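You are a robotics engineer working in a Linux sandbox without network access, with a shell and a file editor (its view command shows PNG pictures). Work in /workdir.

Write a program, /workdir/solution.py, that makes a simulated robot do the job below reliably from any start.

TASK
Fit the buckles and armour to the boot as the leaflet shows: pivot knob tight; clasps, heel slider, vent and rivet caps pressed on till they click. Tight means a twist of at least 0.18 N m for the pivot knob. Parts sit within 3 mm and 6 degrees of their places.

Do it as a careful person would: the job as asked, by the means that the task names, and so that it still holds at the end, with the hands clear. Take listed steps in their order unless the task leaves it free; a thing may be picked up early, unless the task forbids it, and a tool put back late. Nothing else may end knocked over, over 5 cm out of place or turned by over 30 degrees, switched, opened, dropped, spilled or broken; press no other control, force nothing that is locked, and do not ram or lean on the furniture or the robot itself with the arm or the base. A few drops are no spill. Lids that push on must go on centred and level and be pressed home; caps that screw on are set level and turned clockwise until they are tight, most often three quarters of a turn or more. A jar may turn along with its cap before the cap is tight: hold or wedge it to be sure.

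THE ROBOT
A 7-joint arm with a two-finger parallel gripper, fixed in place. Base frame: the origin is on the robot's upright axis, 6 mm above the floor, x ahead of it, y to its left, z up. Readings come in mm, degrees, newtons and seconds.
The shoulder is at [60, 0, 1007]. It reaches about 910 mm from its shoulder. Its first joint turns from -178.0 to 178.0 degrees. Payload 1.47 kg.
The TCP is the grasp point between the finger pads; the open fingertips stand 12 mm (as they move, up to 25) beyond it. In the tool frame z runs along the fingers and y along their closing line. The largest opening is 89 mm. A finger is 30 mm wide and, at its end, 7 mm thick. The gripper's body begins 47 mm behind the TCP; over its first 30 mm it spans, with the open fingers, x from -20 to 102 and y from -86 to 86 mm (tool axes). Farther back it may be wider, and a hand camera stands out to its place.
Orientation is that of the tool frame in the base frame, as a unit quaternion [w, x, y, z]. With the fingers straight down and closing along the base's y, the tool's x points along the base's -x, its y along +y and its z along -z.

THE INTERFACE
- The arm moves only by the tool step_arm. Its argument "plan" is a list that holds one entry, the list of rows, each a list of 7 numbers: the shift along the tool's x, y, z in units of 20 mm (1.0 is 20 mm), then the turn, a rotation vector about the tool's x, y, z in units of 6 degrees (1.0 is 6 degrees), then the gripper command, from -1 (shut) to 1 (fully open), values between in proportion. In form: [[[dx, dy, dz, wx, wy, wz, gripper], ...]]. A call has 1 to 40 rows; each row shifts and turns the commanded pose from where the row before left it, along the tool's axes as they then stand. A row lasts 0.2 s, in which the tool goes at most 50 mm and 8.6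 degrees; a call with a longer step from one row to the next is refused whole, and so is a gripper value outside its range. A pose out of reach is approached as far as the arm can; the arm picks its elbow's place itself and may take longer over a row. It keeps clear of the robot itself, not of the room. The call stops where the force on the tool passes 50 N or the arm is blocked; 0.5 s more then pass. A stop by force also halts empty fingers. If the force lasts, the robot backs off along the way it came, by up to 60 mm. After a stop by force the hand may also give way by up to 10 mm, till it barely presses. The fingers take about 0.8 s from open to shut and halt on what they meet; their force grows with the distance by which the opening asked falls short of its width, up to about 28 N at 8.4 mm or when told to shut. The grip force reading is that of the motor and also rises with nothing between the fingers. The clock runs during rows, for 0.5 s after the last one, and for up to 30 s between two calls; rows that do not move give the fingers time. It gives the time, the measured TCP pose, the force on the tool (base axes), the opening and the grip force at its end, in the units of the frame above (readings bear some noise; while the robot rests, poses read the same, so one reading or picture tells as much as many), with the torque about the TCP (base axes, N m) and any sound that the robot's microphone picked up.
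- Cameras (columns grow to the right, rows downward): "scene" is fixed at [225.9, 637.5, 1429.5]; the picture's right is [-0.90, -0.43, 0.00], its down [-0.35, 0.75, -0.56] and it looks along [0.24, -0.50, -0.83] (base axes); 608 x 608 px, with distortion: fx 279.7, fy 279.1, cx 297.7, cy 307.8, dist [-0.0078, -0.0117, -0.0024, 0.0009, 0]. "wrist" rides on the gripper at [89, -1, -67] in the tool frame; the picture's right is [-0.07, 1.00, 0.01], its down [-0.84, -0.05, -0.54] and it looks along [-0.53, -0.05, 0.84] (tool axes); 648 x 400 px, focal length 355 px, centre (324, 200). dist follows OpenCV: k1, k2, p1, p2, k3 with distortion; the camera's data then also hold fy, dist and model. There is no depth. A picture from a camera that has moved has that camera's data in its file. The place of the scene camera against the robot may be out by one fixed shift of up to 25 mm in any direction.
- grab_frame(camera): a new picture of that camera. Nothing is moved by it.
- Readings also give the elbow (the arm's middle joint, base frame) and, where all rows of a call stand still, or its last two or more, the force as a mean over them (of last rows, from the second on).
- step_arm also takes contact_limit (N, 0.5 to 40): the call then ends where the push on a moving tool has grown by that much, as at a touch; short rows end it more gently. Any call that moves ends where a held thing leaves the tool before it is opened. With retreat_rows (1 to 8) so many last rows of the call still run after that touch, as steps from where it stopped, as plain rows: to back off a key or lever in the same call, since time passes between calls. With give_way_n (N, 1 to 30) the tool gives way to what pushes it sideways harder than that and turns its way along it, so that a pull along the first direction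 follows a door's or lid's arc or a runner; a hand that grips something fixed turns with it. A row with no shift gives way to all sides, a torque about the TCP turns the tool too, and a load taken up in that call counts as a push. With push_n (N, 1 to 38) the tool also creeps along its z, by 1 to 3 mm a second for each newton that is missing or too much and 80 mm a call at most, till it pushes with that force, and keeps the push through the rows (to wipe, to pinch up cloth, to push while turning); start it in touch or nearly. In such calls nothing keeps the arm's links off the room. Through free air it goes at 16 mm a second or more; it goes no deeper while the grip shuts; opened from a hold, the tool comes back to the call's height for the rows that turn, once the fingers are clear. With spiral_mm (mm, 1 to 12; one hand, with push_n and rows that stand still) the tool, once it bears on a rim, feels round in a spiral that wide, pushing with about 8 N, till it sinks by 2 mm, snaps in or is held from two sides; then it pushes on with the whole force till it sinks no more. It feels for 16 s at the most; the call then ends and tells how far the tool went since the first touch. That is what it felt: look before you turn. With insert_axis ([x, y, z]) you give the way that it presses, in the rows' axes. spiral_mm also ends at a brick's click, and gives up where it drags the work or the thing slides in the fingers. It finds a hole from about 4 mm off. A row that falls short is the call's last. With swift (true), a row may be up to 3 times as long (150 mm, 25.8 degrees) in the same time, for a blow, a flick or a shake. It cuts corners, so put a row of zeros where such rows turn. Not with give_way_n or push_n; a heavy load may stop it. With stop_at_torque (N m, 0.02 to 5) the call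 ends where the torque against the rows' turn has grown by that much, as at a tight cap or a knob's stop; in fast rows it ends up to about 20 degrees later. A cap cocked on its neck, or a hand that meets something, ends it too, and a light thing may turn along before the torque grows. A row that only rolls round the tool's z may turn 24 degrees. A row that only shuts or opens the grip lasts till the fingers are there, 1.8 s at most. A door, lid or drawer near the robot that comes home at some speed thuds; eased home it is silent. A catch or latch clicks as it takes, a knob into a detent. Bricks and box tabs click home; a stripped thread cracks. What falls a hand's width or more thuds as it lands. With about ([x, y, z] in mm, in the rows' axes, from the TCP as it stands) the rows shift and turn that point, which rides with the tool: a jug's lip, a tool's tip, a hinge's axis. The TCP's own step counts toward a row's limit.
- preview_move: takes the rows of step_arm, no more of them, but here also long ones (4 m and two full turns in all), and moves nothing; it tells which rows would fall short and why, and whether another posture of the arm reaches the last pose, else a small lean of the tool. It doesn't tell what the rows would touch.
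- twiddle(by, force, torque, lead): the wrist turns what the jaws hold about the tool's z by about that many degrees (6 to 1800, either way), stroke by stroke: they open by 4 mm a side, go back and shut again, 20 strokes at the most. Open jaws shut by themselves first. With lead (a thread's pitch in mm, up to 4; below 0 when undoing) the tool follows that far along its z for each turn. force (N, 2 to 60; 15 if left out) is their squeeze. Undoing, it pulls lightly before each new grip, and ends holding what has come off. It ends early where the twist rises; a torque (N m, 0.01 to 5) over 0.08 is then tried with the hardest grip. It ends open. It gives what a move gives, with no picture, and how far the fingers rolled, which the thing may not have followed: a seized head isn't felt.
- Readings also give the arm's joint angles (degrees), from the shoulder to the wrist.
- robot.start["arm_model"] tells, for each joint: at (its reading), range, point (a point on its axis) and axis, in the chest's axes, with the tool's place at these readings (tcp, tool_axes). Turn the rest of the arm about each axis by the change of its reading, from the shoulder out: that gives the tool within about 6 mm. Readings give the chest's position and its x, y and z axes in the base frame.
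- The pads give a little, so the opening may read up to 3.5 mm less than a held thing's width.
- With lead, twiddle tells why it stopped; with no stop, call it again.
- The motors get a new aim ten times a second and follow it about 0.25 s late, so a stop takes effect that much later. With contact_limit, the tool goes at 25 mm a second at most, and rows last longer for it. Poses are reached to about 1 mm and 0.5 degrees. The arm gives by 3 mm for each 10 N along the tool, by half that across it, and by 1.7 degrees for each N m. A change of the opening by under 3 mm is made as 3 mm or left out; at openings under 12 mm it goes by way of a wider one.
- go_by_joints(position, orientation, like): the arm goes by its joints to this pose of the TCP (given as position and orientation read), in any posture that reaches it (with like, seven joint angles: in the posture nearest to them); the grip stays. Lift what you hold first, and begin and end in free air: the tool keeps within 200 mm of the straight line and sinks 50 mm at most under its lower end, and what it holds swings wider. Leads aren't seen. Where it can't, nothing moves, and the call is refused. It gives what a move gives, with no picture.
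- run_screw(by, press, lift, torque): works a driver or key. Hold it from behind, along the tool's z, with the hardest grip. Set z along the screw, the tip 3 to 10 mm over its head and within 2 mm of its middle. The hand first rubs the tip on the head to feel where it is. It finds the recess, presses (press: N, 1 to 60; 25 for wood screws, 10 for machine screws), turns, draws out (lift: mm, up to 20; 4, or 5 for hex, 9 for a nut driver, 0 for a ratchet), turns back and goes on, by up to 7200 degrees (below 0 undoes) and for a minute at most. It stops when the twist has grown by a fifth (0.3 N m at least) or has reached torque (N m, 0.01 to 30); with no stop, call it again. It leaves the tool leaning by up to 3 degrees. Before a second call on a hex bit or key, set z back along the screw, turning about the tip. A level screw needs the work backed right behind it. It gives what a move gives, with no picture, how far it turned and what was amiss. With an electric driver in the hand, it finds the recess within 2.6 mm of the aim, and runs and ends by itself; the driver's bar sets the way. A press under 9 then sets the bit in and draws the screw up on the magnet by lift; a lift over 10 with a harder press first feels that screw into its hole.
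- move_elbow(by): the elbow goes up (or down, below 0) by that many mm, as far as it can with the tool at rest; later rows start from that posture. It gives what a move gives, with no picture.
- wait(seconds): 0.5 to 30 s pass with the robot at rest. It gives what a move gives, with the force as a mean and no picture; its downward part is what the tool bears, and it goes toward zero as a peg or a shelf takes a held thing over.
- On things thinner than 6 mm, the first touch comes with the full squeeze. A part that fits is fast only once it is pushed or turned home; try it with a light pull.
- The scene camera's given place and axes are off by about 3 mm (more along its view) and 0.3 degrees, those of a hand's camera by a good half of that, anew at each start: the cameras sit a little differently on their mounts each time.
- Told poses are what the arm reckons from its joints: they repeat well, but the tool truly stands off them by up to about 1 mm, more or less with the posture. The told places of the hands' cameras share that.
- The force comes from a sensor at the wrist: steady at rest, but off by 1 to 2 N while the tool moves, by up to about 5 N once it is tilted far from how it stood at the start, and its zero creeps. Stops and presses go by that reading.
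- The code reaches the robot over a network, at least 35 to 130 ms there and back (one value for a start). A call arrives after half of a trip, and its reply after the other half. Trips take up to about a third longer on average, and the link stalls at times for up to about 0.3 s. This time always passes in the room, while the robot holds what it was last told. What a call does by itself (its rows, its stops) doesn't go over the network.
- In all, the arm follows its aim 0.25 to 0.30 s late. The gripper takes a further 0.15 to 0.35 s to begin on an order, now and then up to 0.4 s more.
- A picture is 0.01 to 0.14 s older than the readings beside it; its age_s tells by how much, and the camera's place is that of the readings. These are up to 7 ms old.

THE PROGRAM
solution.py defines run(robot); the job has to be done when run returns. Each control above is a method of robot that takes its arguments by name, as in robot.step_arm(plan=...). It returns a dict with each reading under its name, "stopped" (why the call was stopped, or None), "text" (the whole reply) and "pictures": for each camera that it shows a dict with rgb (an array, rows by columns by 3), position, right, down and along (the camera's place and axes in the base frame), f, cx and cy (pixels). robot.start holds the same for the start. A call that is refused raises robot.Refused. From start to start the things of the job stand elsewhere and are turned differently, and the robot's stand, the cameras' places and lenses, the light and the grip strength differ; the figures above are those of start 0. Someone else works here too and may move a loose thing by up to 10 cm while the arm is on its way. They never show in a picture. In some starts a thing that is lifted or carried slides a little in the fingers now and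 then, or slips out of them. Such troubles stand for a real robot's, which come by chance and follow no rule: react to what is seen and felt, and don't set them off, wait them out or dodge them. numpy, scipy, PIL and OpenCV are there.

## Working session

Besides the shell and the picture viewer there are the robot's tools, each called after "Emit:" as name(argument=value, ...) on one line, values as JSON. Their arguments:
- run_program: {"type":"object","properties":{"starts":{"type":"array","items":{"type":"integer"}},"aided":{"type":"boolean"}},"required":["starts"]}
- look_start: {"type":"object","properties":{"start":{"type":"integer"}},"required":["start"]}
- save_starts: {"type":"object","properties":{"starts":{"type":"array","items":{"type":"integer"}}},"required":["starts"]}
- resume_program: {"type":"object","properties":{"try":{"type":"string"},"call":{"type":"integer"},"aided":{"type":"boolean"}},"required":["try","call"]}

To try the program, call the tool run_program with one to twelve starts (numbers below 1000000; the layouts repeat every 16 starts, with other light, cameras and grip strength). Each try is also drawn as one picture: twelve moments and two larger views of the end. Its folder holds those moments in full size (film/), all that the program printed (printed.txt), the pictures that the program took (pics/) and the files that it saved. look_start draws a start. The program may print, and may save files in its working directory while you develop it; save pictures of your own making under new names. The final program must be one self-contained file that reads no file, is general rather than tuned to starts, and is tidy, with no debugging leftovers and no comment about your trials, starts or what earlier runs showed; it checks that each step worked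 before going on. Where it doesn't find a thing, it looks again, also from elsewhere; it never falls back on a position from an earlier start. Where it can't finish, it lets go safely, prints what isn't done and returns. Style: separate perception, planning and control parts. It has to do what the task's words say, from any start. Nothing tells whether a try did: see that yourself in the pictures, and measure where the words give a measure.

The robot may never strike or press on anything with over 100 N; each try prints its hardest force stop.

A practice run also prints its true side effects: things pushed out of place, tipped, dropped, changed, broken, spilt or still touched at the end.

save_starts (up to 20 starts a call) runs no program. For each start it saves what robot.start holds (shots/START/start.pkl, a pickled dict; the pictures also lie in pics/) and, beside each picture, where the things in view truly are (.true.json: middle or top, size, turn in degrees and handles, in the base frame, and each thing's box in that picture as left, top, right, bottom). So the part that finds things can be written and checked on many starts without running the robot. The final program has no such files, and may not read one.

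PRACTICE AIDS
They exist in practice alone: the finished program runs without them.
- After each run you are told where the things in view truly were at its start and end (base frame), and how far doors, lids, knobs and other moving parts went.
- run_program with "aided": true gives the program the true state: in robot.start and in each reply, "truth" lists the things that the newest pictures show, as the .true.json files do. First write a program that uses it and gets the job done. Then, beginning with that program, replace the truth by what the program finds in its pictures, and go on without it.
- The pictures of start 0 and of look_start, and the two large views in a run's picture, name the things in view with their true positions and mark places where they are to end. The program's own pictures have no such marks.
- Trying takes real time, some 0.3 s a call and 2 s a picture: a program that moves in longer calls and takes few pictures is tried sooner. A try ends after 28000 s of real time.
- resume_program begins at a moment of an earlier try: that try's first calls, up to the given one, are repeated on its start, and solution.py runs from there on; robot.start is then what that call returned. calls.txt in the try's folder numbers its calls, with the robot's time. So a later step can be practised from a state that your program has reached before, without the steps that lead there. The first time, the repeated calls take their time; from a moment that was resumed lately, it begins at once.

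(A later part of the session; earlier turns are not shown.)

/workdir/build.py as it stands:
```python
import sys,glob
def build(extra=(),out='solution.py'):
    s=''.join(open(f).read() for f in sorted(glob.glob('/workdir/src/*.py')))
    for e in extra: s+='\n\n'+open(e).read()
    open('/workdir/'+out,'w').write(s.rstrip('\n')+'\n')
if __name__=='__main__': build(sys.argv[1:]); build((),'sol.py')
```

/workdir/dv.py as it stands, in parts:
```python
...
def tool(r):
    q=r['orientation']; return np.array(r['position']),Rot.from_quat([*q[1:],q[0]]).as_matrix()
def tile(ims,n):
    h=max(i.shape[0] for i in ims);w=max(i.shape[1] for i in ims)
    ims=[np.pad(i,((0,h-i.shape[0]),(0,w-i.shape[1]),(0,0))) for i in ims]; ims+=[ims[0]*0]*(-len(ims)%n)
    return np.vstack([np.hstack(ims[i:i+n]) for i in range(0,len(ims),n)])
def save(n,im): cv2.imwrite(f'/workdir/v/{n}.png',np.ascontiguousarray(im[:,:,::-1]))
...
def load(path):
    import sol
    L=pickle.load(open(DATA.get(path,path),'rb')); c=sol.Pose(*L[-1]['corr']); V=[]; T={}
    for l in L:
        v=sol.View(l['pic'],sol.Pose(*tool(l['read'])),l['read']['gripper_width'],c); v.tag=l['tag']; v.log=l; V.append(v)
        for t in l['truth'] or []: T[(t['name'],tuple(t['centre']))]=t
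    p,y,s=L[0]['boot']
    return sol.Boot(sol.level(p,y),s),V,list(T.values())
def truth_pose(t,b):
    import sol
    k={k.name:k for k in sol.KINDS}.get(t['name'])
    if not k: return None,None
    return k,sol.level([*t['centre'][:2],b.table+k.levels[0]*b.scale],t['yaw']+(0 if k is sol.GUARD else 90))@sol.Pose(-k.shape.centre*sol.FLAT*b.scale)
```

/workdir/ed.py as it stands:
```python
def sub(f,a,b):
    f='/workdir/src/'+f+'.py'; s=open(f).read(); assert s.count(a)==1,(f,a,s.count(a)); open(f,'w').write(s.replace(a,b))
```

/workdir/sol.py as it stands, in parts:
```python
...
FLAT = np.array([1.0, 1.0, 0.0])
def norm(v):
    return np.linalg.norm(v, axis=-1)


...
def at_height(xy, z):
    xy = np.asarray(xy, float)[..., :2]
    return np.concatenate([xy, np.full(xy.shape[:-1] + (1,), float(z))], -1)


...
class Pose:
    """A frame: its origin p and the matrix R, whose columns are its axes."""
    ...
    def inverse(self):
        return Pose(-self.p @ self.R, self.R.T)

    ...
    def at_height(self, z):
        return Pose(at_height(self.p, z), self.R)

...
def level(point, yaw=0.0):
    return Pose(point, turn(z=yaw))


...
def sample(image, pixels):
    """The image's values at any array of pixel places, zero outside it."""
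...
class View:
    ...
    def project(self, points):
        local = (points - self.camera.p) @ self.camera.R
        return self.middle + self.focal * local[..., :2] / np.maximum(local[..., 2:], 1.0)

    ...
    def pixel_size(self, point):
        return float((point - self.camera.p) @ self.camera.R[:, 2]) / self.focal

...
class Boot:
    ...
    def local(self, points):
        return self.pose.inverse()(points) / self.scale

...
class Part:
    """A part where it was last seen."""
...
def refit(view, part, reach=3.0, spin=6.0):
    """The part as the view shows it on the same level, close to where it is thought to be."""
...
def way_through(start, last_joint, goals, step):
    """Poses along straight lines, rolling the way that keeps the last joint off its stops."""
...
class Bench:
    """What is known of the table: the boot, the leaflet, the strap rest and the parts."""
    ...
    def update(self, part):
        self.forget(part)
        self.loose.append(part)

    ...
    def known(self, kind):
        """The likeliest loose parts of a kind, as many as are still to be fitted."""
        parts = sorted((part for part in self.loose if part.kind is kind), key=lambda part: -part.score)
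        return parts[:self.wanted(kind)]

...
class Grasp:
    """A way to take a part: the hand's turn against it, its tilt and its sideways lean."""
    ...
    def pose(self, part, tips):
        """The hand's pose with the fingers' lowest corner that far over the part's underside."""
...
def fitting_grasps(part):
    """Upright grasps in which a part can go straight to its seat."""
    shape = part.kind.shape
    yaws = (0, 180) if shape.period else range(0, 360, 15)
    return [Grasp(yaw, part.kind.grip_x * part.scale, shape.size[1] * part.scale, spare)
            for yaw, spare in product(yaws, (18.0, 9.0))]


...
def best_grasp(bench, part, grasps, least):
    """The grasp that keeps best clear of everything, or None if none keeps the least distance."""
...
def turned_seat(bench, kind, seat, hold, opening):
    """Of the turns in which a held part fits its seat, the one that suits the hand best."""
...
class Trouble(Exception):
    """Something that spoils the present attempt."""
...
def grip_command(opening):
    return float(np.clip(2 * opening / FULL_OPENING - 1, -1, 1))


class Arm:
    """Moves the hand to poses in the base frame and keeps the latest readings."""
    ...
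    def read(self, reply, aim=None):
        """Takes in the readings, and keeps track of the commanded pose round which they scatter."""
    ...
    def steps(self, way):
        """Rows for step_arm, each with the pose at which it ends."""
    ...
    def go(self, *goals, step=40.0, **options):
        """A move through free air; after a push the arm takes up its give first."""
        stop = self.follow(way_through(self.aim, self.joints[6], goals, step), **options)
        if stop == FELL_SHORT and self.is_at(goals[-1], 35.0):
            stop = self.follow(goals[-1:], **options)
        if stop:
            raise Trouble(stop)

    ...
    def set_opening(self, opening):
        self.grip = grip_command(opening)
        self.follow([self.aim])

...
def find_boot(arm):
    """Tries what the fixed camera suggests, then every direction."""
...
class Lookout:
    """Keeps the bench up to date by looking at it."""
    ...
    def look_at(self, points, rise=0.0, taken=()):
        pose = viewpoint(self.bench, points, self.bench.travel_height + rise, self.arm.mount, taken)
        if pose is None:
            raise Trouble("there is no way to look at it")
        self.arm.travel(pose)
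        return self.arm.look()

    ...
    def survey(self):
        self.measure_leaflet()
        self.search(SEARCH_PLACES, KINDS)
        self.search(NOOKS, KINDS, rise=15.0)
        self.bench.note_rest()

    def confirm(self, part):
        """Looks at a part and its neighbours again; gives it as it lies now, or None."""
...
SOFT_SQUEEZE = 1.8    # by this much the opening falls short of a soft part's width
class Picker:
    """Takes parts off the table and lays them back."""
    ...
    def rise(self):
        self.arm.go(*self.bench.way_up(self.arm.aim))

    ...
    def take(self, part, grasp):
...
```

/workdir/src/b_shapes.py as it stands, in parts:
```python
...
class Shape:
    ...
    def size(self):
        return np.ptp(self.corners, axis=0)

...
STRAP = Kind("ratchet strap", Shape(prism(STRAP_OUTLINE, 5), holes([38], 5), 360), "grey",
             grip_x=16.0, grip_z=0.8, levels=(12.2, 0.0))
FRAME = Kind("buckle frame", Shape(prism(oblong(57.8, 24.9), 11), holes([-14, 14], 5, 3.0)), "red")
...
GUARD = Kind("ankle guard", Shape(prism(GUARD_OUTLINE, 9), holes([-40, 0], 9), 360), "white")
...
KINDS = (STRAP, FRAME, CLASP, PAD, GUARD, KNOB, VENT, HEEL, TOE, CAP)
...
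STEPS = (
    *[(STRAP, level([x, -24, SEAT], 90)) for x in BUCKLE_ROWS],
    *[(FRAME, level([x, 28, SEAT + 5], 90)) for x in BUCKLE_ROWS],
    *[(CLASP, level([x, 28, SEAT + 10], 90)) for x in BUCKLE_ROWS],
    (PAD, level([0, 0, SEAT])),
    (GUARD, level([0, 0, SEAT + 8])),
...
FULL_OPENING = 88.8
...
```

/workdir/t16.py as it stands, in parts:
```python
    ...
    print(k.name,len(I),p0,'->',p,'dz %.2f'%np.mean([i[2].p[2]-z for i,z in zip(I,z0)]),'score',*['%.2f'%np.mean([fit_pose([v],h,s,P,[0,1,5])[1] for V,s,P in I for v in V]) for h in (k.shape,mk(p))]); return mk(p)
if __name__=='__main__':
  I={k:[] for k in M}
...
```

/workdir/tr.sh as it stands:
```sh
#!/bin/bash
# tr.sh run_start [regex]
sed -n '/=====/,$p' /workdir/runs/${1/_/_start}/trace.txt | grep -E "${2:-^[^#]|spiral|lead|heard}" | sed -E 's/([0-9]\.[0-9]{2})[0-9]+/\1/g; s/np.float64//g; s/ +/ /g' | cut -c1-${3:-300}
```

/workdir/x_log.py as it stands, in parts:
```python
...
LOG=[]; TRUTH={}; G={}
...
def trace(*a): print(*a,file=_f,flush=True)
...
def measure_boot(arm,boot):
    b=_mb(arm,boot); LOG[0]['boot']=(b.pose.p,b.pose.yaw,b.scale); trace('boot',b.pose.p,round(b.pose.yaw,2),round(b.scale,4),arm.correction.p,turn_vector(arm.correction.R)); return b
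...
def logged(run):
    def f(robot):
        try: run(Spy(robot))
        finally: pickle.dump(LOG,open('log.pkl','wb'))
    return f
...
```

```bash
cd /workdir; for s in 5 6 7 8 9 10; do echo "--- $s"; ./tr.sh 020_$s '^[^#]' 140 | sed -n '/ankle pad/,/ankle guard/p' | grep -E '^(grip|hover|gap|check|touch|TROUBLE)' | tr '\n' ';'; echo;  ./tr.sh 020_$s '^[^#]' 140 | sed -n '/pivot knob/,/air vent/p' | grep -E '^(gap|screw|check)' | tr '\n' ';'; echo; done
```

```text
--- 5
touch True 0.07;grip -0.60 3.4;hover 0.66 [-0.04 -0. 23.37] 0.51 T [ 1. -0.1 -0.1] tilt 0;gap [ 0.23 -0.61 -0.39];gap [ 0.23 -0.61 -0.39];gap [ 0.23 -0.61 -0.39];check 0.66 [ 0.46 -0.11 0. ] 0.0 T [ 1.1 0.5 -0.7] tilt 0;
gap [-0.31 -0.38 -5.79];gap [ 0.19 -0.43 -5.29];screw 720.0 False 4.0;screw 720.0 False 2.0;screw 168.0 True 1.53;check 0.83 [-0.61 0.1 -0. ] 0.0 T [-0.3 0.6 0.1] tilt 0;
--- 6
touch True 0.30;grip -1.29 1.1;hover 0.71 [ 0.08 0. 24.45] 0.49 T [ 1.2 0. -0.3] tilt 0;gap [0.08 0.08 0.24];gap [0.08 0.08 0.24];gap [0.08 0.08 0.24];check 0.53 [ 0.61 0.07 -0. ] 0.0 T [ 1. 0.7 -1. ] tilt 0;
gap [ 0.15 0.02 -5.33];gap [ 0.12 0.24 -4.93];screw 720.0 False 4.0;screw 720.0 False 2.0;screw 211.0 True 1.41;check 0.87 [-0.59 0.23 -0. ] 0.0 T [-0.7 0.4 -0.8] tilt 0;
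--- 7
touch True 1.65;grip -0.59 2.7;hover 0.66 [ 0.59 0. 25.15] 0.11 T [ 0.3 -0.4 -1.7] tilt 0;gap [-0.13 -0.13 -0.25];gap [-0.13 -0.13 -0.25];gap [-0.13 -0.13 -0.25];check 0.31 [3.11 0.31 0. ] 0.0 T [ 0.9 0.2 -2.1] tilt 0;
gap [ 0.05 -0.05 -6.78];gap [ 0.76 -0.18 -6.48];screw 720.0 False 4.0;screw 720.0 False 2.0;screw 597.0 True 0.34;check 0.85 [-1.05 0.15 0.01] 0.0 T [ 0.1 0.2 -2.1] tilt 0;
--- 8
touch True 0.81;grip -0.47 3.7;touch True 0.86;grip -0.87 3.1;hover 0.46 [ 0.31 -0. 23.67] 0.56 T [ 0.8 -0.4 -1.1] tilt 1;gap [ 0.15 -0.32 -0.08];gap [ 0.15 -0.32 -0.08];gap [ 0.15 -0.32 -0.08];check 0.55 [ 0.18 0.16 -0. ] 0.0 T [ 0.6 -0.2 -0.9] tilt 0;
gap [ 0.2 -0.15 -6.96];gap [-0.25 0.08 -6.46];screw 720.0 False 4.0;screw 720.0 False 2.0;screw 471.0 True 0.69;check 0.86 [-1.13 0.12 -0.01] 0.0 T [-0.3 0.3 -1.2] tilt 0;
--- 9
touch True 0.62;grip 0.08 7.1;touch True 0.74;grip -0.31 3.5;hover 0.68 [ 0.11 0. 24.06] -0.77 T [ 0.7 0.4 -1. ] tilt 1;gap [-0.11 0.21 -0.35];gap [-0.11 0.21 -0.35];gap [-0.11 0.21 -0.35];check 0.31 [2.08 0.8 0. ] 0.0 T [-0.3 -0.1 -1. ] tilt 0;
gap [-0.18 -0.08 -6.2 ];gap [ 0.23 -0.12 -5.7 ];screw 720.0 False 4.0;screw 720.0 False 2.0;screw 498.0 True 0.61;check 0.86 [-1. -0.02 0.01] 0.0 T [-0.3 0.2 -0.8] tilt 0;
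--- 10
touch True 1.00;grip -0.29 3.7;touch True 0.99;grip -1.59 2.3;touch True 0.93;grip -1.59 0.2;TROUBLE the fingers missed it;touch True 1.06;grip 0.00 8.9;hover 0.49 [ 0.51 -0. 24.74] 0.45 T [ 1.4 0. -0.3] tilt 1;gap [-0.32 -0.55 -0.66];gap [-0.32 -0.55 -0.66];gap [-0.32 -0.55 -0.66];check 0.65 [0.18 0.26 0. ] 0.0 T [ 1.3 0.5 -1.6] tilt 0;
gap [-1.09 0.06 -5.99];gap [ 1.56 -0.69 -5.59];screw 720.0 False 4.0;screw 720.0 False 2.0;screw 720.0 False 0.0;screw 40.0 True -0.11;check 0.84 [-0.39 0.05 0. ] 0.0 T [ 0.6 1.2 -1.4] tilt 0;
```

```bash
cd /workdir && cat > st.py <<'EOF'
import sys,re,glob,collections,numpy as np
D=collections.defaultdict(lambda:collections.defaultdict(list))
for f in sum([sorted(glob.glob(f'runs/{r}_*/trace.txt')) for r in sys.argv[1:]],[]):
    k=None
    for l in open(f):
        if l.startswith('====='): k=l[6:].strip()
        elif k and l[0]!='#':
            n=[float(x) for x in re.findall(r'-?\d+\.?\d*(?:e-?\d+)?',l.replace('float64',''))]; w=l.split()[0]
            if w=='check': D[k]['cs']+=n[:1]; D[k]['cx']+=n[1:2]; D[k]['cy']+=n[2:3]; D[k]['yaw']+=n[4:5]; D[k]['lastgap']+=[g]
            if w=='hover': D[k]['hs']+=n[:1]; D[k]['slide']+=n[4:5]
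            if w=='near': D[k]['near']+=n[:1]
            if w=='top': D[k]['top']+=n[:1]
            if w=='touch': D[k]['touch']+=n[:1]
            if w=='gap': g=-n[2]
for k,d in D.items(): print(k,' | '.join('%s %.2g %.2g %.2g'%(a,min(v),np.median(v),max(v))+(' n%d'%len(v) if a=='top' else '') for a,v in d.items()))
EOF
python3 st.py 020; ./tr.sh 020_10 '.' 200 | grep -B9 'TROUBLE' | cut -d'[' -f1-3 | head -24
```

```text
ratchet strap near 0.65 0.78 0.9 | touch -0.19 0.82 1.9 | hs 0.22 0.68 0.88 | slide -1.2 0.6 5.4 | cs 0.35 0.49 0.68 | cx -0.69 -0.09 0.54 | cy -0.68 0.12 0.72 | yaw -0.64 -0.038 0.35 | lastgap -0.78 0.13 1.5
buckle frame near 0.54 0.73 0.88 | touch 0.15 0.88 1.8 | hs 0.53 0.62 0.67 | slide -1.5 0.12 1.9 | cs 0.59 0.71 0.81 | cx -0.53 -0.07 0.55 | cy -0.12 0.15 0.64 | yaw -1.3 -0.11 0.49 | lastgap -0.84 0.38 1.9
buckle clasp near 0.011 0.54 0.64 | touch -0.061 0.75 1.8 | hs 0.47 0.5 0.56 | slide -0.78 -0.069 2.6 | cs 0.62 0.66 0.72 | cx -0.89 -0.64 -0.03 | cy -0.01 0.095 0.65 | yaw -0.44 -0.076 0.39 | lastgap -0.29 0.22 0.64
ankle pad near 0.44 0.68 0.88 | touch 0.076 0.86 1.7 | hs 0.47 0.66 0.72 | slide -0.78 0.47 0.57 | cs 0.32 0.54 0.67 | cx 0.18 0.54 3.1 | cy -0.11 0.21 0.8 | yaw 0 0 0 | lastgap -0.24 0.3 0.66
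ankle guard near 0.69 0.84 0.9 | touch 0.029 0.7 1.7 | hs 0.72 0.8 0.87 | slide -0.81 -0.13 0.054 | cs 0.52 0.64 0.74 | cx -0.56 -0.37 0.45 | cy -0 0.38 0.75 | yaw -0.77 -0.21 0.42 | lastgap 0.26 0.46 0.71
pivot knob near 0.8 0.82 0.86 | touch 0.38 0.85 1.9 | hs 0.75 0.78 0.87 | slide -1.1 -0.56 -0.32 | cs 0.83 0.86 0.87 | cx -1.1 -0.8 -0.39 | cy -0.02 0.11 0.23 | yaw 0 0 0 | lastgap 4.9 5.6 6.5
air vent near 0.69 0.74 0.78 | touch 0.22 0.9 1.6 | hs 0.63 0.7 0.79 | slide -0.19 0.068 0.95 | cs 0.71 0.76 0.79 | cx -0.5 -0.36 -0.1 | cy -0.09 0.065 0.42 | yaw -0.5 -0.18 0.025 | lastgap 0.05 0.16 0.38
heel slider near 0.56 0.66 0.76 | touch 0.22 0.95 1.6 | hs 0.54 0.68 0.74 | slide -0.25 0.47 1.4 | cs 0.46 0.55 0.65 | cx -1.4 -0.61 -0.12 | cy -0.17 0.17 0.34 | yaw -0.82 -0.35 0.33 | lastgap -0.59 0.37 0.66
toe slider near 0.76 0.8 0.84 | touch 0.26 1.1 1.7 | hs 0.69 0.78 0.86 | slide -0.81 -0.18 0.46 | cs 0.48 0.59 0.62 | cx -0.32 -0.12 0.27 | cy -0.29 0.045 0.55 | yaw -0.72 -0.19 0.24 | lastgap -0.35 0.035 0.46
rivet cap near 0.7 0.84 0.88 | touch 0.22 0.85 1.8 | hs 0.28 0.47 0.69 | slide -1.2 -0.39 5.5 | cs 0.75 0.8 0.84 | cx -1.2 -0.86 -0.51 | cy -0.18 0.045 0.24 | yaw 0 0 0 | lastgap -1.2 -0.82 0.54 | top 2.1 2.1 2.1 n1
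near 0.49 True [-0.02 -0.24 0. ] 1.0
#258 go/follow 1 [331.2, -379.8, 803.3] F [0.8, -0.5, -0.2] w 32.7 0.0 
#259 go/follow 6 {'contact_limit': 4.0} [339.1, -386.4, 782.7] F [0.7, 0.0, -0.2] w 32.7 0.1 
#260 feel/follow 8 {'contact_limit': 2.5} [339.5, -386.6, 780.1] F [0.5, 0.1, 0.2] w 32.7 0.1 
touch True 0.82
#261 go/follow 1 [338.9, -386.6, 786.9] F [0.2, 0.2, -0.3] w 32.7 0.0 
#262 set_opening/follow 1 [338.6, -387.5, 789.2] F [-1.0, -0.4, 4.1] w 0.0 22.9 
grip -16.76 22.9
#263 set_opening/follow 1 [338.6, -387.5, 789.4] F [0.4, 0.0, -0.1] w 32.7 0.1 
TROUBLE the fingers missed it
--
near 0.51 True [-0.25 0.24 0. ] 1.0
#375 go/follow 1 [-11.8, -626.3, 795.0] F [0.8, 0.3, -0.6] w 65.1 0.1 
#376 go/follow 6 {'contact_limit': 4.0} [-11.6, -626.6, 772.3] F [0.8, 0.0, 0.3] w 65.1 0.0 
#377 feel/follow 11 {'contact_limit': 2.5} [-11.5, -626.1, 766.5] F [0.9, 0.5, 0.5] w 65.1 0.2 
touch True 0.93
#378 go/follow 1 [-12.2, -627.8, 770.2] F [0.9, 0.0, 0.2] w 65.1 0.0 
#379 set_opening/follow 1 [-12.3, -627.9, 770.2] F [0.9, 0.0, 0.2] w 45.9 0.2 
grip -1.59 0.2
#380 set_opening/follow 1 [-11.1, -627.7, 770.2] F [0.8, 0.0, 0.1] w 65.1 0.1 
TROUBLE the fingers missed it
```

```bash
cd /workdir && grep -B1 -E "^hover 0\.[23]|^check 0\.3" runs/020_*/trace.txt | grep -v '^--' | sed -E 's/([0-9]\.[0-9]{2})[0-9]+/\1/g; s/ +/ /g; s/runs.020_start//; s/.trace.txt//' | cut -c1-120; grep -h "^move" runs/020_start10/trace.txt | sed -E 's/np.float64//g; s/([0-9]\.[0-9])[0-9]+/\1/g' | head -4
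cat > vw.py <<'EOF'
import sys
from dv import *
ims=[]
for a in sys.argv[1:]:
    if '_' in a: L=pickle.load(open(f'runs/{a.replace("_","_start")}/log.pkl','rb')); r=a; continue
    im=L[int(a)]['pic']['rgb'].astype('u1').copy(); cv2.putText(im,r+' '+a,(4,16),0,.6,(0,255,0)); ims.append(im)
save('a',tile(ims,min(len(ims),2) if len(ims)<5 else 3))
EOF
```

```text
10-#92 pic 28
10:check 0.34 [-0.51 0.32 0. ] 0.03 T [ 0.6 1. -1.9] tilt 0
10-#117 pic 32
10:check 0.37 [-0.69 -0.03 -0. ] -0.21 T [ 0. 0.5 -1.9] tilt 0
10-#625 pic 107
10:hover 0.32 [-0.29 -0. 26.74] 5.52 T none
6-#89 pic 27
6:hover 0.21 [-15.8 -0. 26.25] 5.44 T [0.6 0.9 2.1] tilt 5
7-#115 pic 32
7:check 0.39 [-0.53 0.03 0. ] 0.24 T [ 0.3 0.1 -2.5] tilt 0
7-#346 pic 66
7:check 0.31 [3.11 0.31 0. ] 0.0 T [ 0.9 0.2 -2.1] tilt 0
7-#544 pic 95
7:hover 0.28 [-0.12 0. 27.75] 0.28 T [ 1. 0.2 -1.5] tilt 0
9-#356 pic 68
9:check 0.31 [2.08 0.8 0. ] 0.0 T [-0.3 -0.1 -1. ] tilt 0
move Grasp(yaw=(180.0), along=0.0, width=(24.8), spare=16.0, tilt=12, lean=(0.0), doubt=(1.2))
move Grasp(yaw=(90.0), along=(0.0), width=(49.8), spare=16.0, tilt=22, lean=(0.0), doubt=(3.2))
move Grasp(yaw=(180.0), along=0.0, width=(16.7), spare=16.0, tilt=22, lean=(15.0), doubt=(7.2))
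move Grasp(yaw=(180.0), along=0.0, width=(16.7), spare=16.0, tilt=52, lean=(0.0), doubt=(5.2))
```

```bash
cd /workdir && python3 vw.py 020_7 66 32 020_6 27 020_9 68
```

```text
(no output)
```

View /workdir/v/a.png

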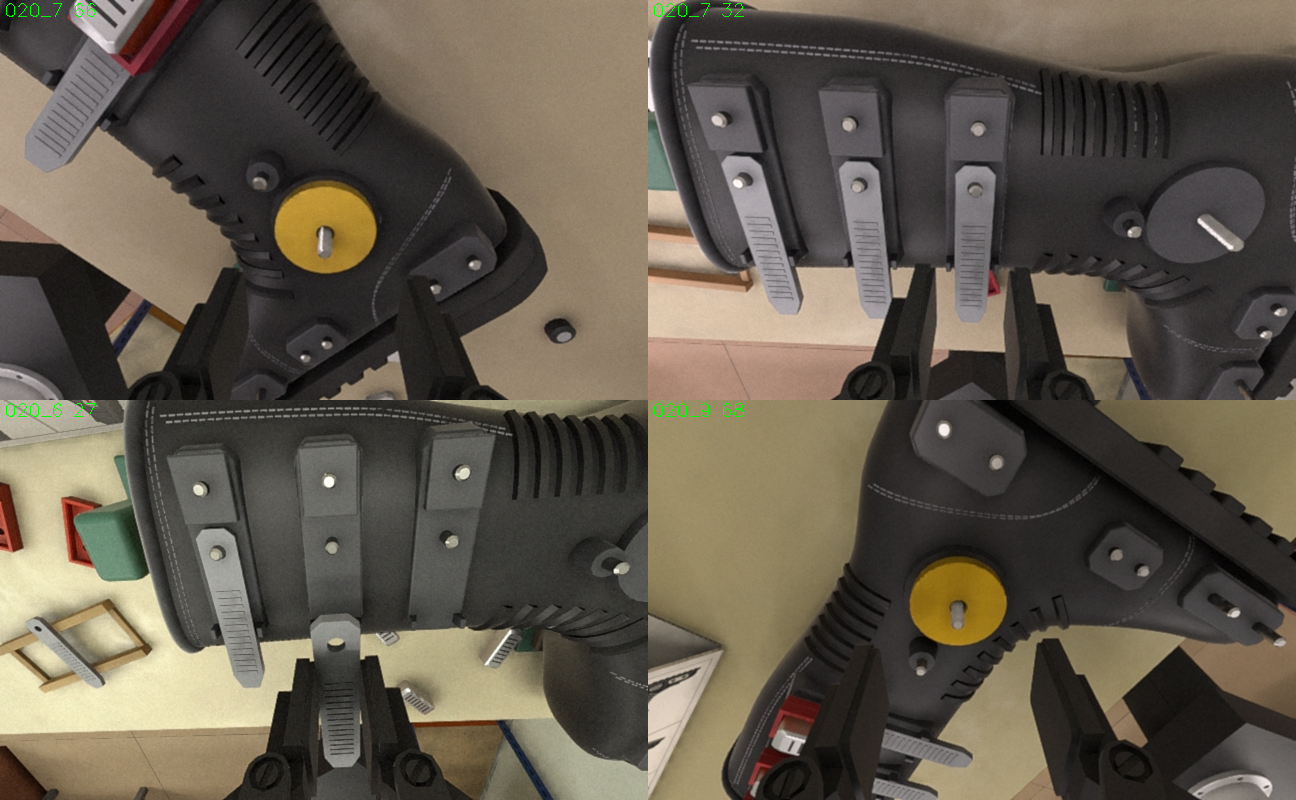

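```bash
cd /workdir && grep -h -B2 "left the tool" runs/0{13,18,20}_*/trace.txt | grep '^#' | sed -E 's/ F \[[^]]*\]//; s/\[[-0-9, ]*\] *(stopped|$)/\1/' | cut -c1-150; grep -h "^fell" runs/0{18,20}_*/trace.txt | cut -c1-170 | tail -3
```

```text
#382 fit/go 1  [535.0, 304.4, 903.2] w 46.4 27.3 
#383 fit/feel 33 {'contact_limit': 8.0} [535.3, 309.8, 894.0] w 14.4 28.0 stopped in row 11: the held thing left the tool
#484 pic 123
#485 rise/go 7  [734.6, 310.7, 884.2] w 0.0 22.4 stopped in row 6: the held thing left the tool
#350 take/go 1  [559.2, 59.4, 763.5] w 61.1 0.0 
#351 take/set_opening 1  [559.3, 59.9, 763.9] w 9.9 0.0 stopped in row 1: the held thing left the tool
#567 grip/set_opening 1  [164.2, 642.3, 761.1] w 26.4 27.5 
#568 rise/go 7  [164.3, 641.9, 931.1] w 0.0 20.5 [78, 39, 4, 68, -3, 73, 15] heard: thud | stopped in row 7: the held thing left the tool
#174 grip/set_opening 1  [229.6, 598.8, 774.3] w 24.5 27.9 
#175 rise/go 7  [229.9, 598.4, 947.6] w 0.0 21.4 stopped in row 7: the held thing left the tool
#191 grip/set_opening 1  [229.0, 595.1, 774.1] w 24.5 27.9 
#192 rise/go 7  [229.1, 594.3, 942.4] w 0.0 21.1 stopped in row 7: the held thing left the tool
#156 grip/set_opening 1  [541.2, 264.6, 773.4] w 24.8 28.0 
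#157 rise/go 7  [541.1, 264.8, 947.8] w 0.0 20.6 [19, 16, 12, 100, -4, 65, -5] heard: thud | stopped in row 7: the held thing left the tool
#454 set_opening/follow 1  [565.2, 195.8, 772.2] w 30.0 28.3 
#455 go/follow 7  [563.7, 159.9, 946.3] w 0.0 20.9 [10, 13, -12, 115, 61, 69, -123] heard: thud | stopped in row 7: the held thing left the tool
#477 go/follow 1  [587.4, 127.0, 946.1] w 30.0 27.4 
#478 go/follow 7  [586.7, 136.4, 792.5] w 24.8 1.0 
#479 feel/follow 6 {'contact_limit': 3.0} [586.6, 136.5, 792.5] w 0.0 22.5 stopped in row 1: the held thing left the tool
fell [([728.0, -284.0, 752.0], 0, array([163.73, 120.  ,   5.29])), ([617.0, 88.0, 878.0], 0, array([-218.14,   27.99,  132.78])), ([547.0, 266.0, 752.0], 0, array([-401.
fell [ 191.98 -130.8     0.  ] [(0, array([ 188., -115.,    7.]))]
fell [ 224.17 -134.51    0.  ] [(0, array([ 221., -141.,    7.]))]
```

```bash
cd /workdir && cat > p3.py <<'EOF'
from ed import sub
sub('d_plan','''    spare: float
    tilt''','''    spare: float
    tips: float
    tilt''')
sub('d_plan','''    return [Grasp(yaw, part.kind.grip_x * part.scale, shape.size[1] * part.scale, spare)
            for yaw, spare in product(yaws, (18.0, 9.0))]''','''    along, width, tips = np.array([part.kind.grip_x, shape.size[1], part.kind.grip_z]) * part.scale
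    return [Grasp(yaw, along, width, spare, tips) for yaw, spare in product(yaws, (18.0, 9.0))]''')
sub('d_plan','Grasp(yaw, along, across, spare, tilt,','Grasp(yaw, along, across, spare, min(part.kind.grip_z, 1.2), tilt,')
sub('e3_job','''        arm, tips = self.arm, part.kind.grip_z * part.scale
''','''        arm = self.arm
''')
sub('e3_job','''        arm.go(grasp.pose(part, surface + tips))
        arm.set_opening(grasp.width - SOFT_SQUEEZE if part.kind.soft else 0.0)
        trace('grip', arm.opening - grasp.width, arm.squeeze)
        if arm.opening < 0.6 * grasp.width or arm.squeeze < 0.8:
            arm.set_opening(grasp.opening)
            raise Trouble("the fingers missed it")
''','''        arm.go(grasp.pose(part, surface + grasp.tips))
        for opening in grasp.width - SOFT_SQUEEZES if part.kind.soft else [0.0]:
            arm.set_opening(opening)
            trace('grip', arm.opening - grasp.width, arm.squeeze)
            if arm.opening > 0.6 * grasp.width and arm.squeeze > 1.0:
                return
            arm.set_opening(grasp.opening)
        raise Trouble("the fingers missed it")
''')
sub('e3_job',"SOFT_SQUEEZE = 1.8    # by","SOFT_SQUEEZES = np.array([1.8, 2.4, 3.0])    # by")
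sub('e3_job','grasp.pose(part, part.kind.grip_z * part.scale)','grasp.pose(part, grasp.tips)')
EOF
python3 p3.py
cat > xd.py <<'EOF'
def run(robot):
    arm = Arm(robot)
    bench = Bench(measure_boot(arm, find_boot(arm)))
    lookout = Lookout(arm, bench); picker = Picker(arm, bench, lookout)
    lookout.survey()
    rng=np.random.default_rng(int(abs(bench.boot.pose.p[0])*100)); out=[]
    todo=[p for k in KINDS for p in bench.known(k)]
    for p in todo:
        try:
            picker.rise()
            part=lookout.confirm(p)
            grasp=part and best_grasp(bench, part, fitting_grasps(part), 4.0)
            if not grasp: continue
            picker.take(part,grasp)
            before=[t['centre'] for l in LOG for t in l['truth'] or []]
            places=[pl for k,pl in STEPS if k is p.kind]
            seat=turned_seat(bench,p.kind,bench.seat(places[rng.integers(len(places))]),picker.held.pose,40)
            hover=(seat@picker.held.pose.inverse()).at_height(bench.travel_height+8)
            way=way_through(arm.aim,arm.joints[6],[hover],40)
            rows,aims=map(list,zip(*arm.steps(way)))
            k=max(0,len(rows)-int(rng.integers(1,6)))
            for r in rows[k:]: r[6]=grip_command(arm.opening+8)
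            arm.grip=rows[-1][6]; picker.held=None
            arm.read(robot.step_arm(plan=[rows[:40]]))
            arm.set_opening(FULL_OPENING)
            spot=at_height(aims[min(k+2,len(aims)-1)].p,bench.boot.table+60); views=[]; i0=len(LOG); new={}
            for _ in range(3):
                views.append(lookout.look_at(spot[None],40,views))
                new.update({tuple(t['centre']):t for t in TRUTH['now'] if t['name']==p.kind.name and min(norm(np.array(before)-t['centre']))>3})
            if new:
                t=list(new.values())[-1]; views=[]
                for _ in range(3): views.append(lookout.look_at(np.array([t['centre']]),10,views))
                out.append((p.kind.name,i0,len(LOG),t,spot))
                trace('DROP',p.kind.name,i0,bench.boot.local(spot).round(),bench.boot.local(np.array(t['centre'])).round(),t['tilt'])
            else: trace('DROP',p.kind.name,i0,bench.boot.local(spot).round(),'unseen')
        except Trouble as why:
            trace('TROUBLE',why); picker.held=None; arm.set_opening(FULL_OPENING)
    pickle.dump(out,open('drops.pkl','wb'))
run=logged(run)
EOF
python3 build.py x_log.py xd.py
```

```text
(no output)
```

Emit:
run_program(starts=[0,1,12,14], aided=true)

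```text
start 0: the program ran to its end; ended at 642 s after 416 calls; force stops 0; side effects: none; picture: runs/021_start0/film.png
truly, at the start (base frame, mm): ratchet strap middle [82.0, 511.0, 748.0], turned -14.0 degrees; buckle frame middle [691.0, -10.0, 740.0], turned -32.0 degrees; ratchet strap middle [132.0, 499.0, 748.0], turned -14.0 degrees; buckle frame middle [238.0, 607.0, 740.0], turned -50.0 degrees; ratchet strap middle [181.0, 486.0, 748.0], turned -14.0 degrees; buckle frame middle [278.0, 544.0, 740.0], turned -45.0 degrees; ankle pad middle [602.0, 40.0, 738.0], turned -40.0 degrees; ankle guard middle [628.0, 128.0, 739.0], turned -54.0 degrees; toe slider middle [165.0, 642.0, 740.0], turned -23.0 degrees; buckle clasp middle [199.0, 412.0, 742.0], turned -47.0 degrees; buckle clasp middle [294.0, 412.0, 742.0], turned -20.0 degrees; buckle clasp middle [707.0, 139.0, 742.0], turned -55.0 degrees; pivot knob middle [591.0, -80.0, 741.0], turned -60.0 degrees; heel slider middle [742.0, 314.0, 741.0], turned -71.0 degrees; air vent middle [378.0, 228.0, 740.0], turned -76.0 degrees; rivet cap middle [572.0, -5.0, 740.0], turned -45.0 degrees
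truly, at the end (base frame, mm): ratchet strap middle [82.0, 511.0, 748.0], turned -14.0 degrees; buckle frame middle [511.0, 449.0, 740.0], turned -143.0 degrees; ratchet strap middle [184.0, 451.0, 749.0], turned 25.0 degrees; buckle frame middle [431.0, 469.0, 860.0], turned 113.0 degrees; ratchet strap middle [252.0, 464.0, 737.0], turned 6.0 degrees; buckle frame middle [278.0, 544.0, 740.0], turned -45.0 degrees; ankle pad middle [858.0, 193.0, 757.0], turned -177.0 degrees; ankle guard middle [550.0, 278.0, 867.0], turned -33.0 degrees; toe slider middle [437.0, 232.0, 740.0], turned -59.0 degrees; buckle clasp middle [199.0, 412.0, 742.0], turned -47.0 degrees; buckle clasp middle [294.0, 412.0, 742.0], turned -20.0 degrees; buckle clasp middle [445.0, 381.0, 861.0], turned 13.0 degrees; pivot knob middle [611.0, 246.0, 855.0], turned 65.0 degrees; heel slider middle [742.0, 314.0, 741.0], turned -71.0 degrees; air vent middle [404.0, 303.0, 740.0], turned -146.0 degrees; rivet cap middle [846.0, 207.0, 740.0], turned -81.0 degrees

start 1: the program ran to its end; ended at 580 s after 373 calls; force stops 0; side effects: none; picture: runs/021_start1/film.png
truly, at the start (base frame, mm): ratchet strap middle [75.0, 532.0, 762.0], turned -36.0 degrees; buckle frame middle [160.0, 627.0, 753.0], turned -18.0 degrees; ratchet strap middle [113.0, 504.0, 762.0], turned -36.0 degrees; buckle frame middle [228.0, 671.0, 753.0], turned -69.0 degrees; ratchet strap middle [150.0, 477.0, 762.0], turned -36.0 degrees; buckle frame middle [757.0, -59.0, 753.0], turned -42.0 degrees; ankle pad middle [472.0, 24.0, 751.0], turned -56.0 degrees; ankle guard middle [646.0, 56.0, 752.0], turned -76.0 degrees; toe slider middle [248.0, 484.0, 753.0], turned -34.0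 degrees; buckle clasp middle [169.0, 399.0, 755.0], turned -38.0 degrees; buckle clasp middle [286.0, 372.0, 755.0], turned -20.0 degrees; buckle clasp middle [809.0, 119.0, 755.0], turned -179.0 degrees; pivot knob middle [676.0, 196.0, 754.0], turned -31.0 degrees; heel slider middle [582.0, 92.0, 754.0], turned 173.0 degrees; air vent middle [434.0, 242.0, 753.0], turned 174.0 degrees; rivet cap middle [544.0, -44.0, 753.0], turned -75.0 degrees
truly, at the end (base frame, mm):

start 12: the program ran to its end; ended at 542 s after 390 calls; force stops 0; side effects: none; picture: runs/021_start12/film.png
truly, at the start (base frame, mm): ratchet strap middle [53.0, 563.0, 751.0], turned -14.0 degrees; buckle frame middle [727.0, 110.0, 742.0], turned 110.0 degrees; ratchet strap middle [103.0, 550.0, 751.0], turned -14.0 degrees; buckle frame middle [298.0, 417.0, 742.0], turned -170.0 degrees; ratchet strap middle [153.0, 538.0, 751.0], turned -14.0 degrees; buckle frame middle [196.0, 641.0, 742.0], turned -34.0 degrees; ankle pad middle [533.0, 115.0, 741.0], turned -33.0 degrees; ankle guard middle [627.0, 221.0, 741.0], turned -51.0 degrees; toe slider middle [79.0, 703.0, 742.0], turned 123.0 degrees; buckle clasp middle [120.0, 662.0, 745.0], turned 111.0 degrees; buckle clasp middle [196.0, 370.0, 745.0], turned -42.0 degrees; buckle clasp middle [655.0, 331.0, 745.0], turned -4.0 degrees; pivot knob middle [556.0, 62.0, 744.0], turned -55.0 degrees; heel slider middle [300.0, 336.0, 744.0], turned -39.0 degrees; air vent middle [621.0, 45.0, 743.0], turned 124.0 degrees; strap rest middle [103.0, 551.0, 742.0], turned -14.0 degrees
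truly, at the end (base frame, mm): ratchet strap middle [234.0, 431.0, 744.0], turned -57.0 degrees; ratchet strap middle [236.0, 450.0, 739.0], turned -36.0 degrees; buckle frame middle [297.0, 417.0, 742.0], turned -169.0 degrees; ratchet strap middle [276.0, 384.0, 747.0], turned -22.0 degrees; buckle frame middle [196.0, 641.0, 742.0], turned -34.0 degrees; ankle pad middle [430.0, 300.0, 746.0], turned 58.0 degrees; ankle guard middle [513.0, 370.0, 878.0], turned -29.0 degrees; toe slider middle [395.0, 330.0, 742.0], turned 161.0 degrees; buckle clasp middle [329.0, 545.0, 881.0], turned 131.0 degrees; buckle clasp middle [226.0, 361.0, 745.0], turned 124.0 degrees; buckle clasp middle [655.0, 331.0, 745.0], turned -4.0 degrees; pivot knob middle [526.0, 255.0, 867.0], turned -33.0 degrees; heel slider middle [300.0, 336.0, 744.0], turned -39.0 degrees; air vent middle [325.0, 454.0, 743.0], turned -166.0 degrees; rivet cap middle [716.0, 290.0, 743.0], turned -34.0 degrees; rivet cap middle [838.0, 269.0, 743.0], turned -20.0 degrees

start 14: the program ran to its end; ended at 513 s after 362 calls; force stops 0; side effects: boot rivet0 on the floor; picture: runs/021_start14/film.png
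truly, at the start (base frame, mm): ratchet strap middle [22.0, 575.0, 763.0], turned -7.0 degrees; buckle frame middle [115.0, 697.0, 753.0], turned 0.0 degrees; ratchet strap middle [69.0, 570.0, 763.0], turned -7.0 degrees; buckle frame middle [188.0, 515.0, 753.0], turned 3.0 degrees; ratchet strap middle [115.0, 564.0, 763.0], turned -7.0 degrees; buckle frame middle [162.0, 635.0, 753.0], turned -10.0 degrees; ankle pad middle [538.0, 133.0, 752.0], turned -2.0 degrees; ankle guard middle [580.0, 234.0, 752.0], turned -46.0 degrees; toe slider middle [692.0, 130.0, 753.0], turned -52.0 degrees; buckle clasp middle [175.0, 383.0, 756.0], turned -45.0 degrees; buckle clasp middle [284.0, 459.0, 756.0], turned -66.0 degrees; buckle clasp middle [325.0, 362.0, 756.0], turned -67.0 degrees; pivot knob middle [601.0, 95.0, 755.0], turned -39.0 degrees; heel slider middle [731.0, 306.0, 755.0], turned -7.0 degrees; air vent middle [775.0, 353.0, 754.0], turned -23.0 degrees; rivet cap middle [719.0, 71.0, 754.0], turned -9.0 degrees
truly, at the end (base frame, mm): ratchet strap middle [436.0, 339.0, 751.0], turned -140.0 degrees; buckle frame middle [379.0, 513.0, 881.0], turned -43.0 degrees; ratchet strap middle [241.0, 479.0, 754.0], turned 140.0 degrees; buckle frame middle [394.0, 496.0, 877.0], turned 109.0 degrees; ratchet strap middle [242.0, 526.0, 750.0], turned -140.0 degrees; buckle frame middle [230.0, 604.0, 753.0], turned -31.0 degrees; ankle pad middle [538.0, 133.0, 752.0], turned -2.0 degrees; ankle guard middle [580.0, 234.0, 752.0], turned -46.0 degrees; toe slider middle [746.0, 128.0, 753.0], turned -54.0 degrees; buckle clasp middle [243.0, 428.0, 756.0], turned 30.0 degrees; buckle clasp middle [285.0, 460.0, 756.0], turned -67.0 degrees; buckle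 clasp middle [325.0, 362.0, 756.0], turned -67.0 degrees; pivot knob middle [546.0, 277.0, 870.0], turned -169.0 degrees; heel slider middle [731.0, 306.0, 755.0], turned -7.0 degrees; air vent middle [775.0, 353.0, 754.0], turned -23.0 degrees; rivet cap middle [371.0, 284.0, 754.0], turned -63.0 degrees
```

```bash
cd /workdir; for s in 0 1 12 14; do echo "--- $s"; grep -E "^DROP|^TROUBLE" runs/021_start$s/trace.txt | sed -E 's/\. / /g; s/ +/ /g; s/DROP \w+ //' | cut -c1-100; done
```

```text
--- 0
strap 24 [-277 -47 62.] [-321 -99 4.] 0
strap 33 [-218 -8 62.] [-360 -159 16.] 9
frame 41 [-218 28 62.] [-197 38 131.] 24
frame 50 [-113 28 62.] [-126 84 7.] 0
clasp 61 [-165 28 62.] [-122 -14 132.] 180
pad 69 [ 70 -40 62.] [312 161 24.] 90
guard 77 [-0 0 62.] [ 30 -9 138.] 28
knob 85 [ 0 0 62.] [ 97 14 125.] 2
vent 93 [ 55 -69 62.] [ -93 -100 7.] 180
slider 102 [ -11 -128 62.] [ -16 -126 7.] 0
cap 110 [ 142 -175 62.] [170 -72 7.] 0
--- 1
strap 24 [-112 -8 63.] [-180 -174 3.] 0
strap 32 [-166 -9 63.] [-158 -26 129.] 31
strap 40 [-112 -8 63.] [-160 -153 9.] 90
frame 48 [-218 28 63.] [-239 31 130.] 24
TROUBLE it is no longer where it was
frame 58 [-165 27 63.] [-130 16 130.] 20
clasp 67 [-164 -25 63.] [-154 -65 9.] 90
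clasp 75 [-218 28 63.] [-199 14 132.] 167
guard 84 [ 74 -21 63.] [256 -9 5.] 180
slider 95 [ 67 -142 63.] unseen
cap 101 [ 67 -162 63.] unseen
--- 12
strap 24 [-184 -33 58.] [-232 -116 2.] 180
strap 32 [-146 -18 58.] [-162 -136 11.] 166
strap 40 [-179 -32 58.] [-209 -129 10.] 171
frame 51 [-111 28 58.] [ 5 148 5.] 0
clasp 60 [-172 -5 58.] [-185 -189 8.] 0
clasp 69 [-150 22 58.] [-218 13 140.] 0
pad 77 [-0 -0 58.] [ 7 -112 9.] 168
guard 85 [-1 0 58.] [ 28 -9 137.] 27
knob 93 [ 55 -48 58.] [107 -89 126.] 10
vent 101 [ 60 -64 58.] [-166 -59 6.] 0
slider 110 [ -4 -127 58.] [ -38 -111 5.] 0
--- 14
strap 24 [-284 -35 62.] [-318 -55 9.] 132
strap 32 [-286 -38 62.] [-318 -59 2.] 180
strap 40 [-113 -8 62.] [-41 -73 3.] 0
frame 48 [-297 9 62.] [-380 -7 5.] 0
frame 56 [-219 28 62.] [-180 20 134.] 161
frame 64 [-112 28 62.] [-203 23 137.] 20
clasp 72 [-165 28 62.] [-251 -134 9.] 90
knob 84 [ 31 -19 62.] [ 86 -47 126.] 154
TROUBLE it is no longer where it was
cap 96 [ 67 -161 62.] unseen
TROUBLE the arm fell short
```

```bash
cd /workdir && cat > dd.py <<'EOF'
from dv import *
import sol
from sol import *
KIND={k.name:k for k in KINDS}
def cases():
    out=[]
    for f in sorted(glob.glob('runs/021_*/drops.pkl')):
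        b,V,T=load(f.replace('drops','log'))
        for name,i0,i1,t,spot in pickle.load(open(f,'rb')): out.append(dict(id=len(out),b=b,kind=KIND[name],far=V[i0:i0+3],near=V[i0+3:i1],t=t,spot=spot,V=V,i0=i0))
    return out
def crop(v,p,mm=60,px=200):
    c=v.project(np.array(p,float)); k=px/(2*mm/v.pixel_size(np.array(p,float)))
    M=np.array([[k,0,px/2-k*c[0]],[0,k,px/2-k*c[1]]])
    return cv2.warpAffine(v.rgb,M,(px,px),flags=cv2.INTER_CUBIC).clip(0,255).astype('u1'),M
if __name__=='__main__':
    ims=[]
    for c in cases():
        im,_=crop(c['near'][0],c['t']['centre'],max(28,c['kind'].shape.size[0]*.6),180); cv2.putText(im,'%d t%d'%(c['id'],c['t']['tilt']),(2,14),0,.5,(0,255,0)); ims.append(im)
    save('a',tile(ims,8))
EOF
python3 dd.py
```

```text
(no output)
```

View /workdir/v/a.png

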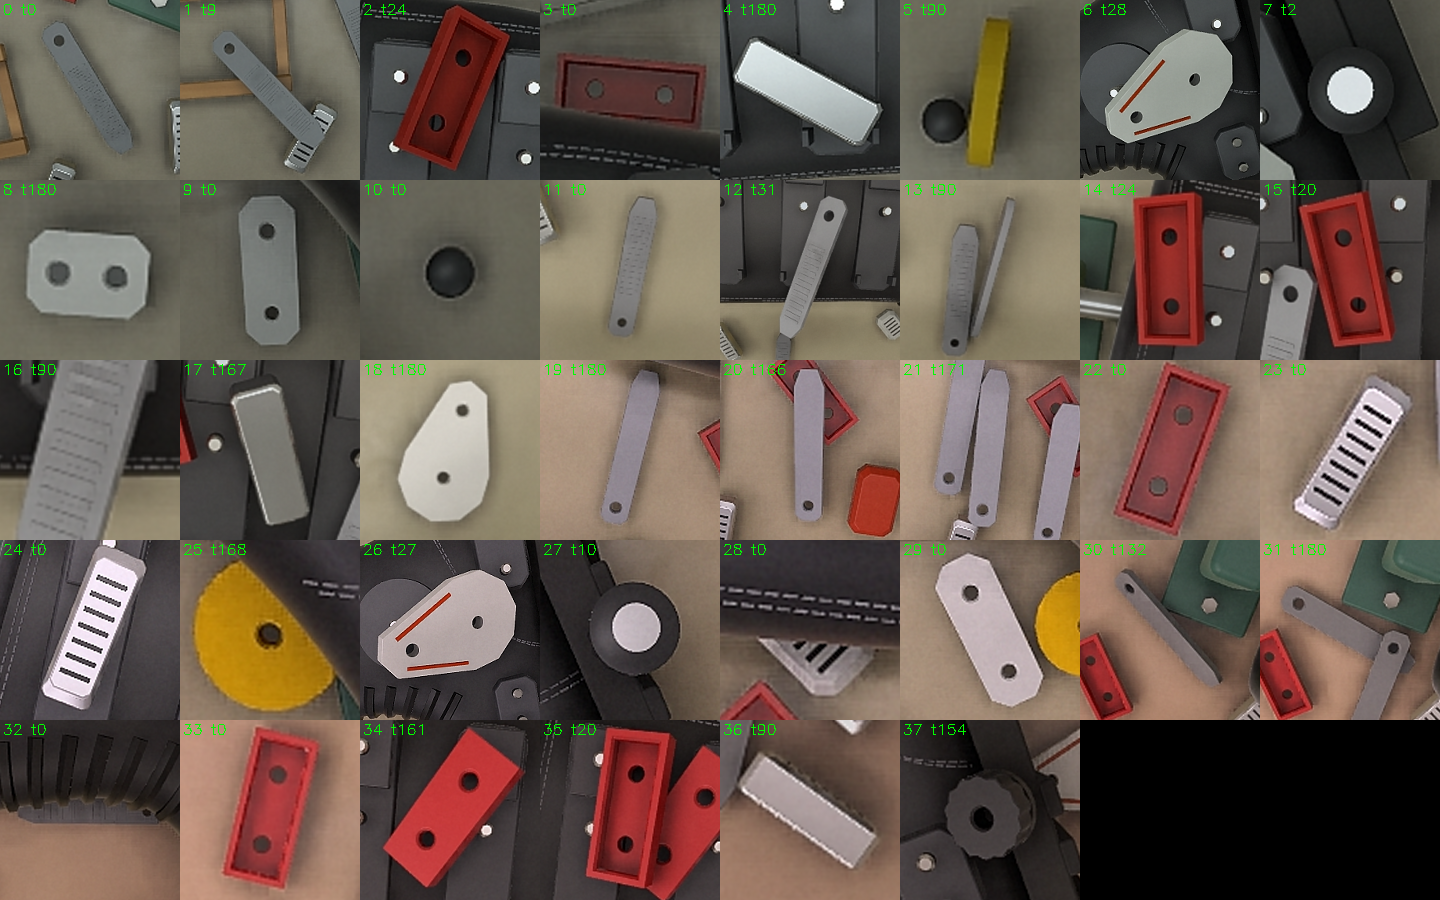

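```bash
cd /workdir && cat > t20.py <<'EOF'
from dd import *
ims=[]
for run in ('020_start5','020_start9'):
    b,V,T=load(f'runs/{run}/log.pkl')
    for kind in (GUARD,STRAP,FRAME):
        for v in V:
            if not v.tag.startswith('approach'): continue
            c=[t for t in v.log['truth'] if t['name']==kind.name and norm((t['centre']-v.tool.p)*FLAT)<25]
            if not c: continue
            p0=truth_pose(c[0],b)[1]
            P=[refit(v,Part(kind,p0@Pose(kind.shape.centre*FLAT*b.scale)@level([0,0,0],f)@Pose(-kind.shape.centre*FLAT*b.scale),b.scale),4.5) for f in (0,180)]
            p=max(P,key=lambda p:p.score)
            xs,ys=np.arange(-60,50,1/6),np.arange(-20,20,1/6)
            g=at_height(np.stack(np.meshgrid(xs,ys),-1),kind.shape.size[2])
            im=sample(v.rgb,v.project(p.pose(g*b.scale))).astype('u1').copy()
            for x in range(-60,50,10):
                for y in range(-20,20,10): cv2.circle(im,((x+60)*6,(y+20)*6),1 if x or y else 3,(0,255,0),-1)
            ims.append(im); break
save('a',tile([ims[i] for i in (0,3,1,4,2,5)],2))
EOF
python3 t20.py
```

```text
(no output)
```

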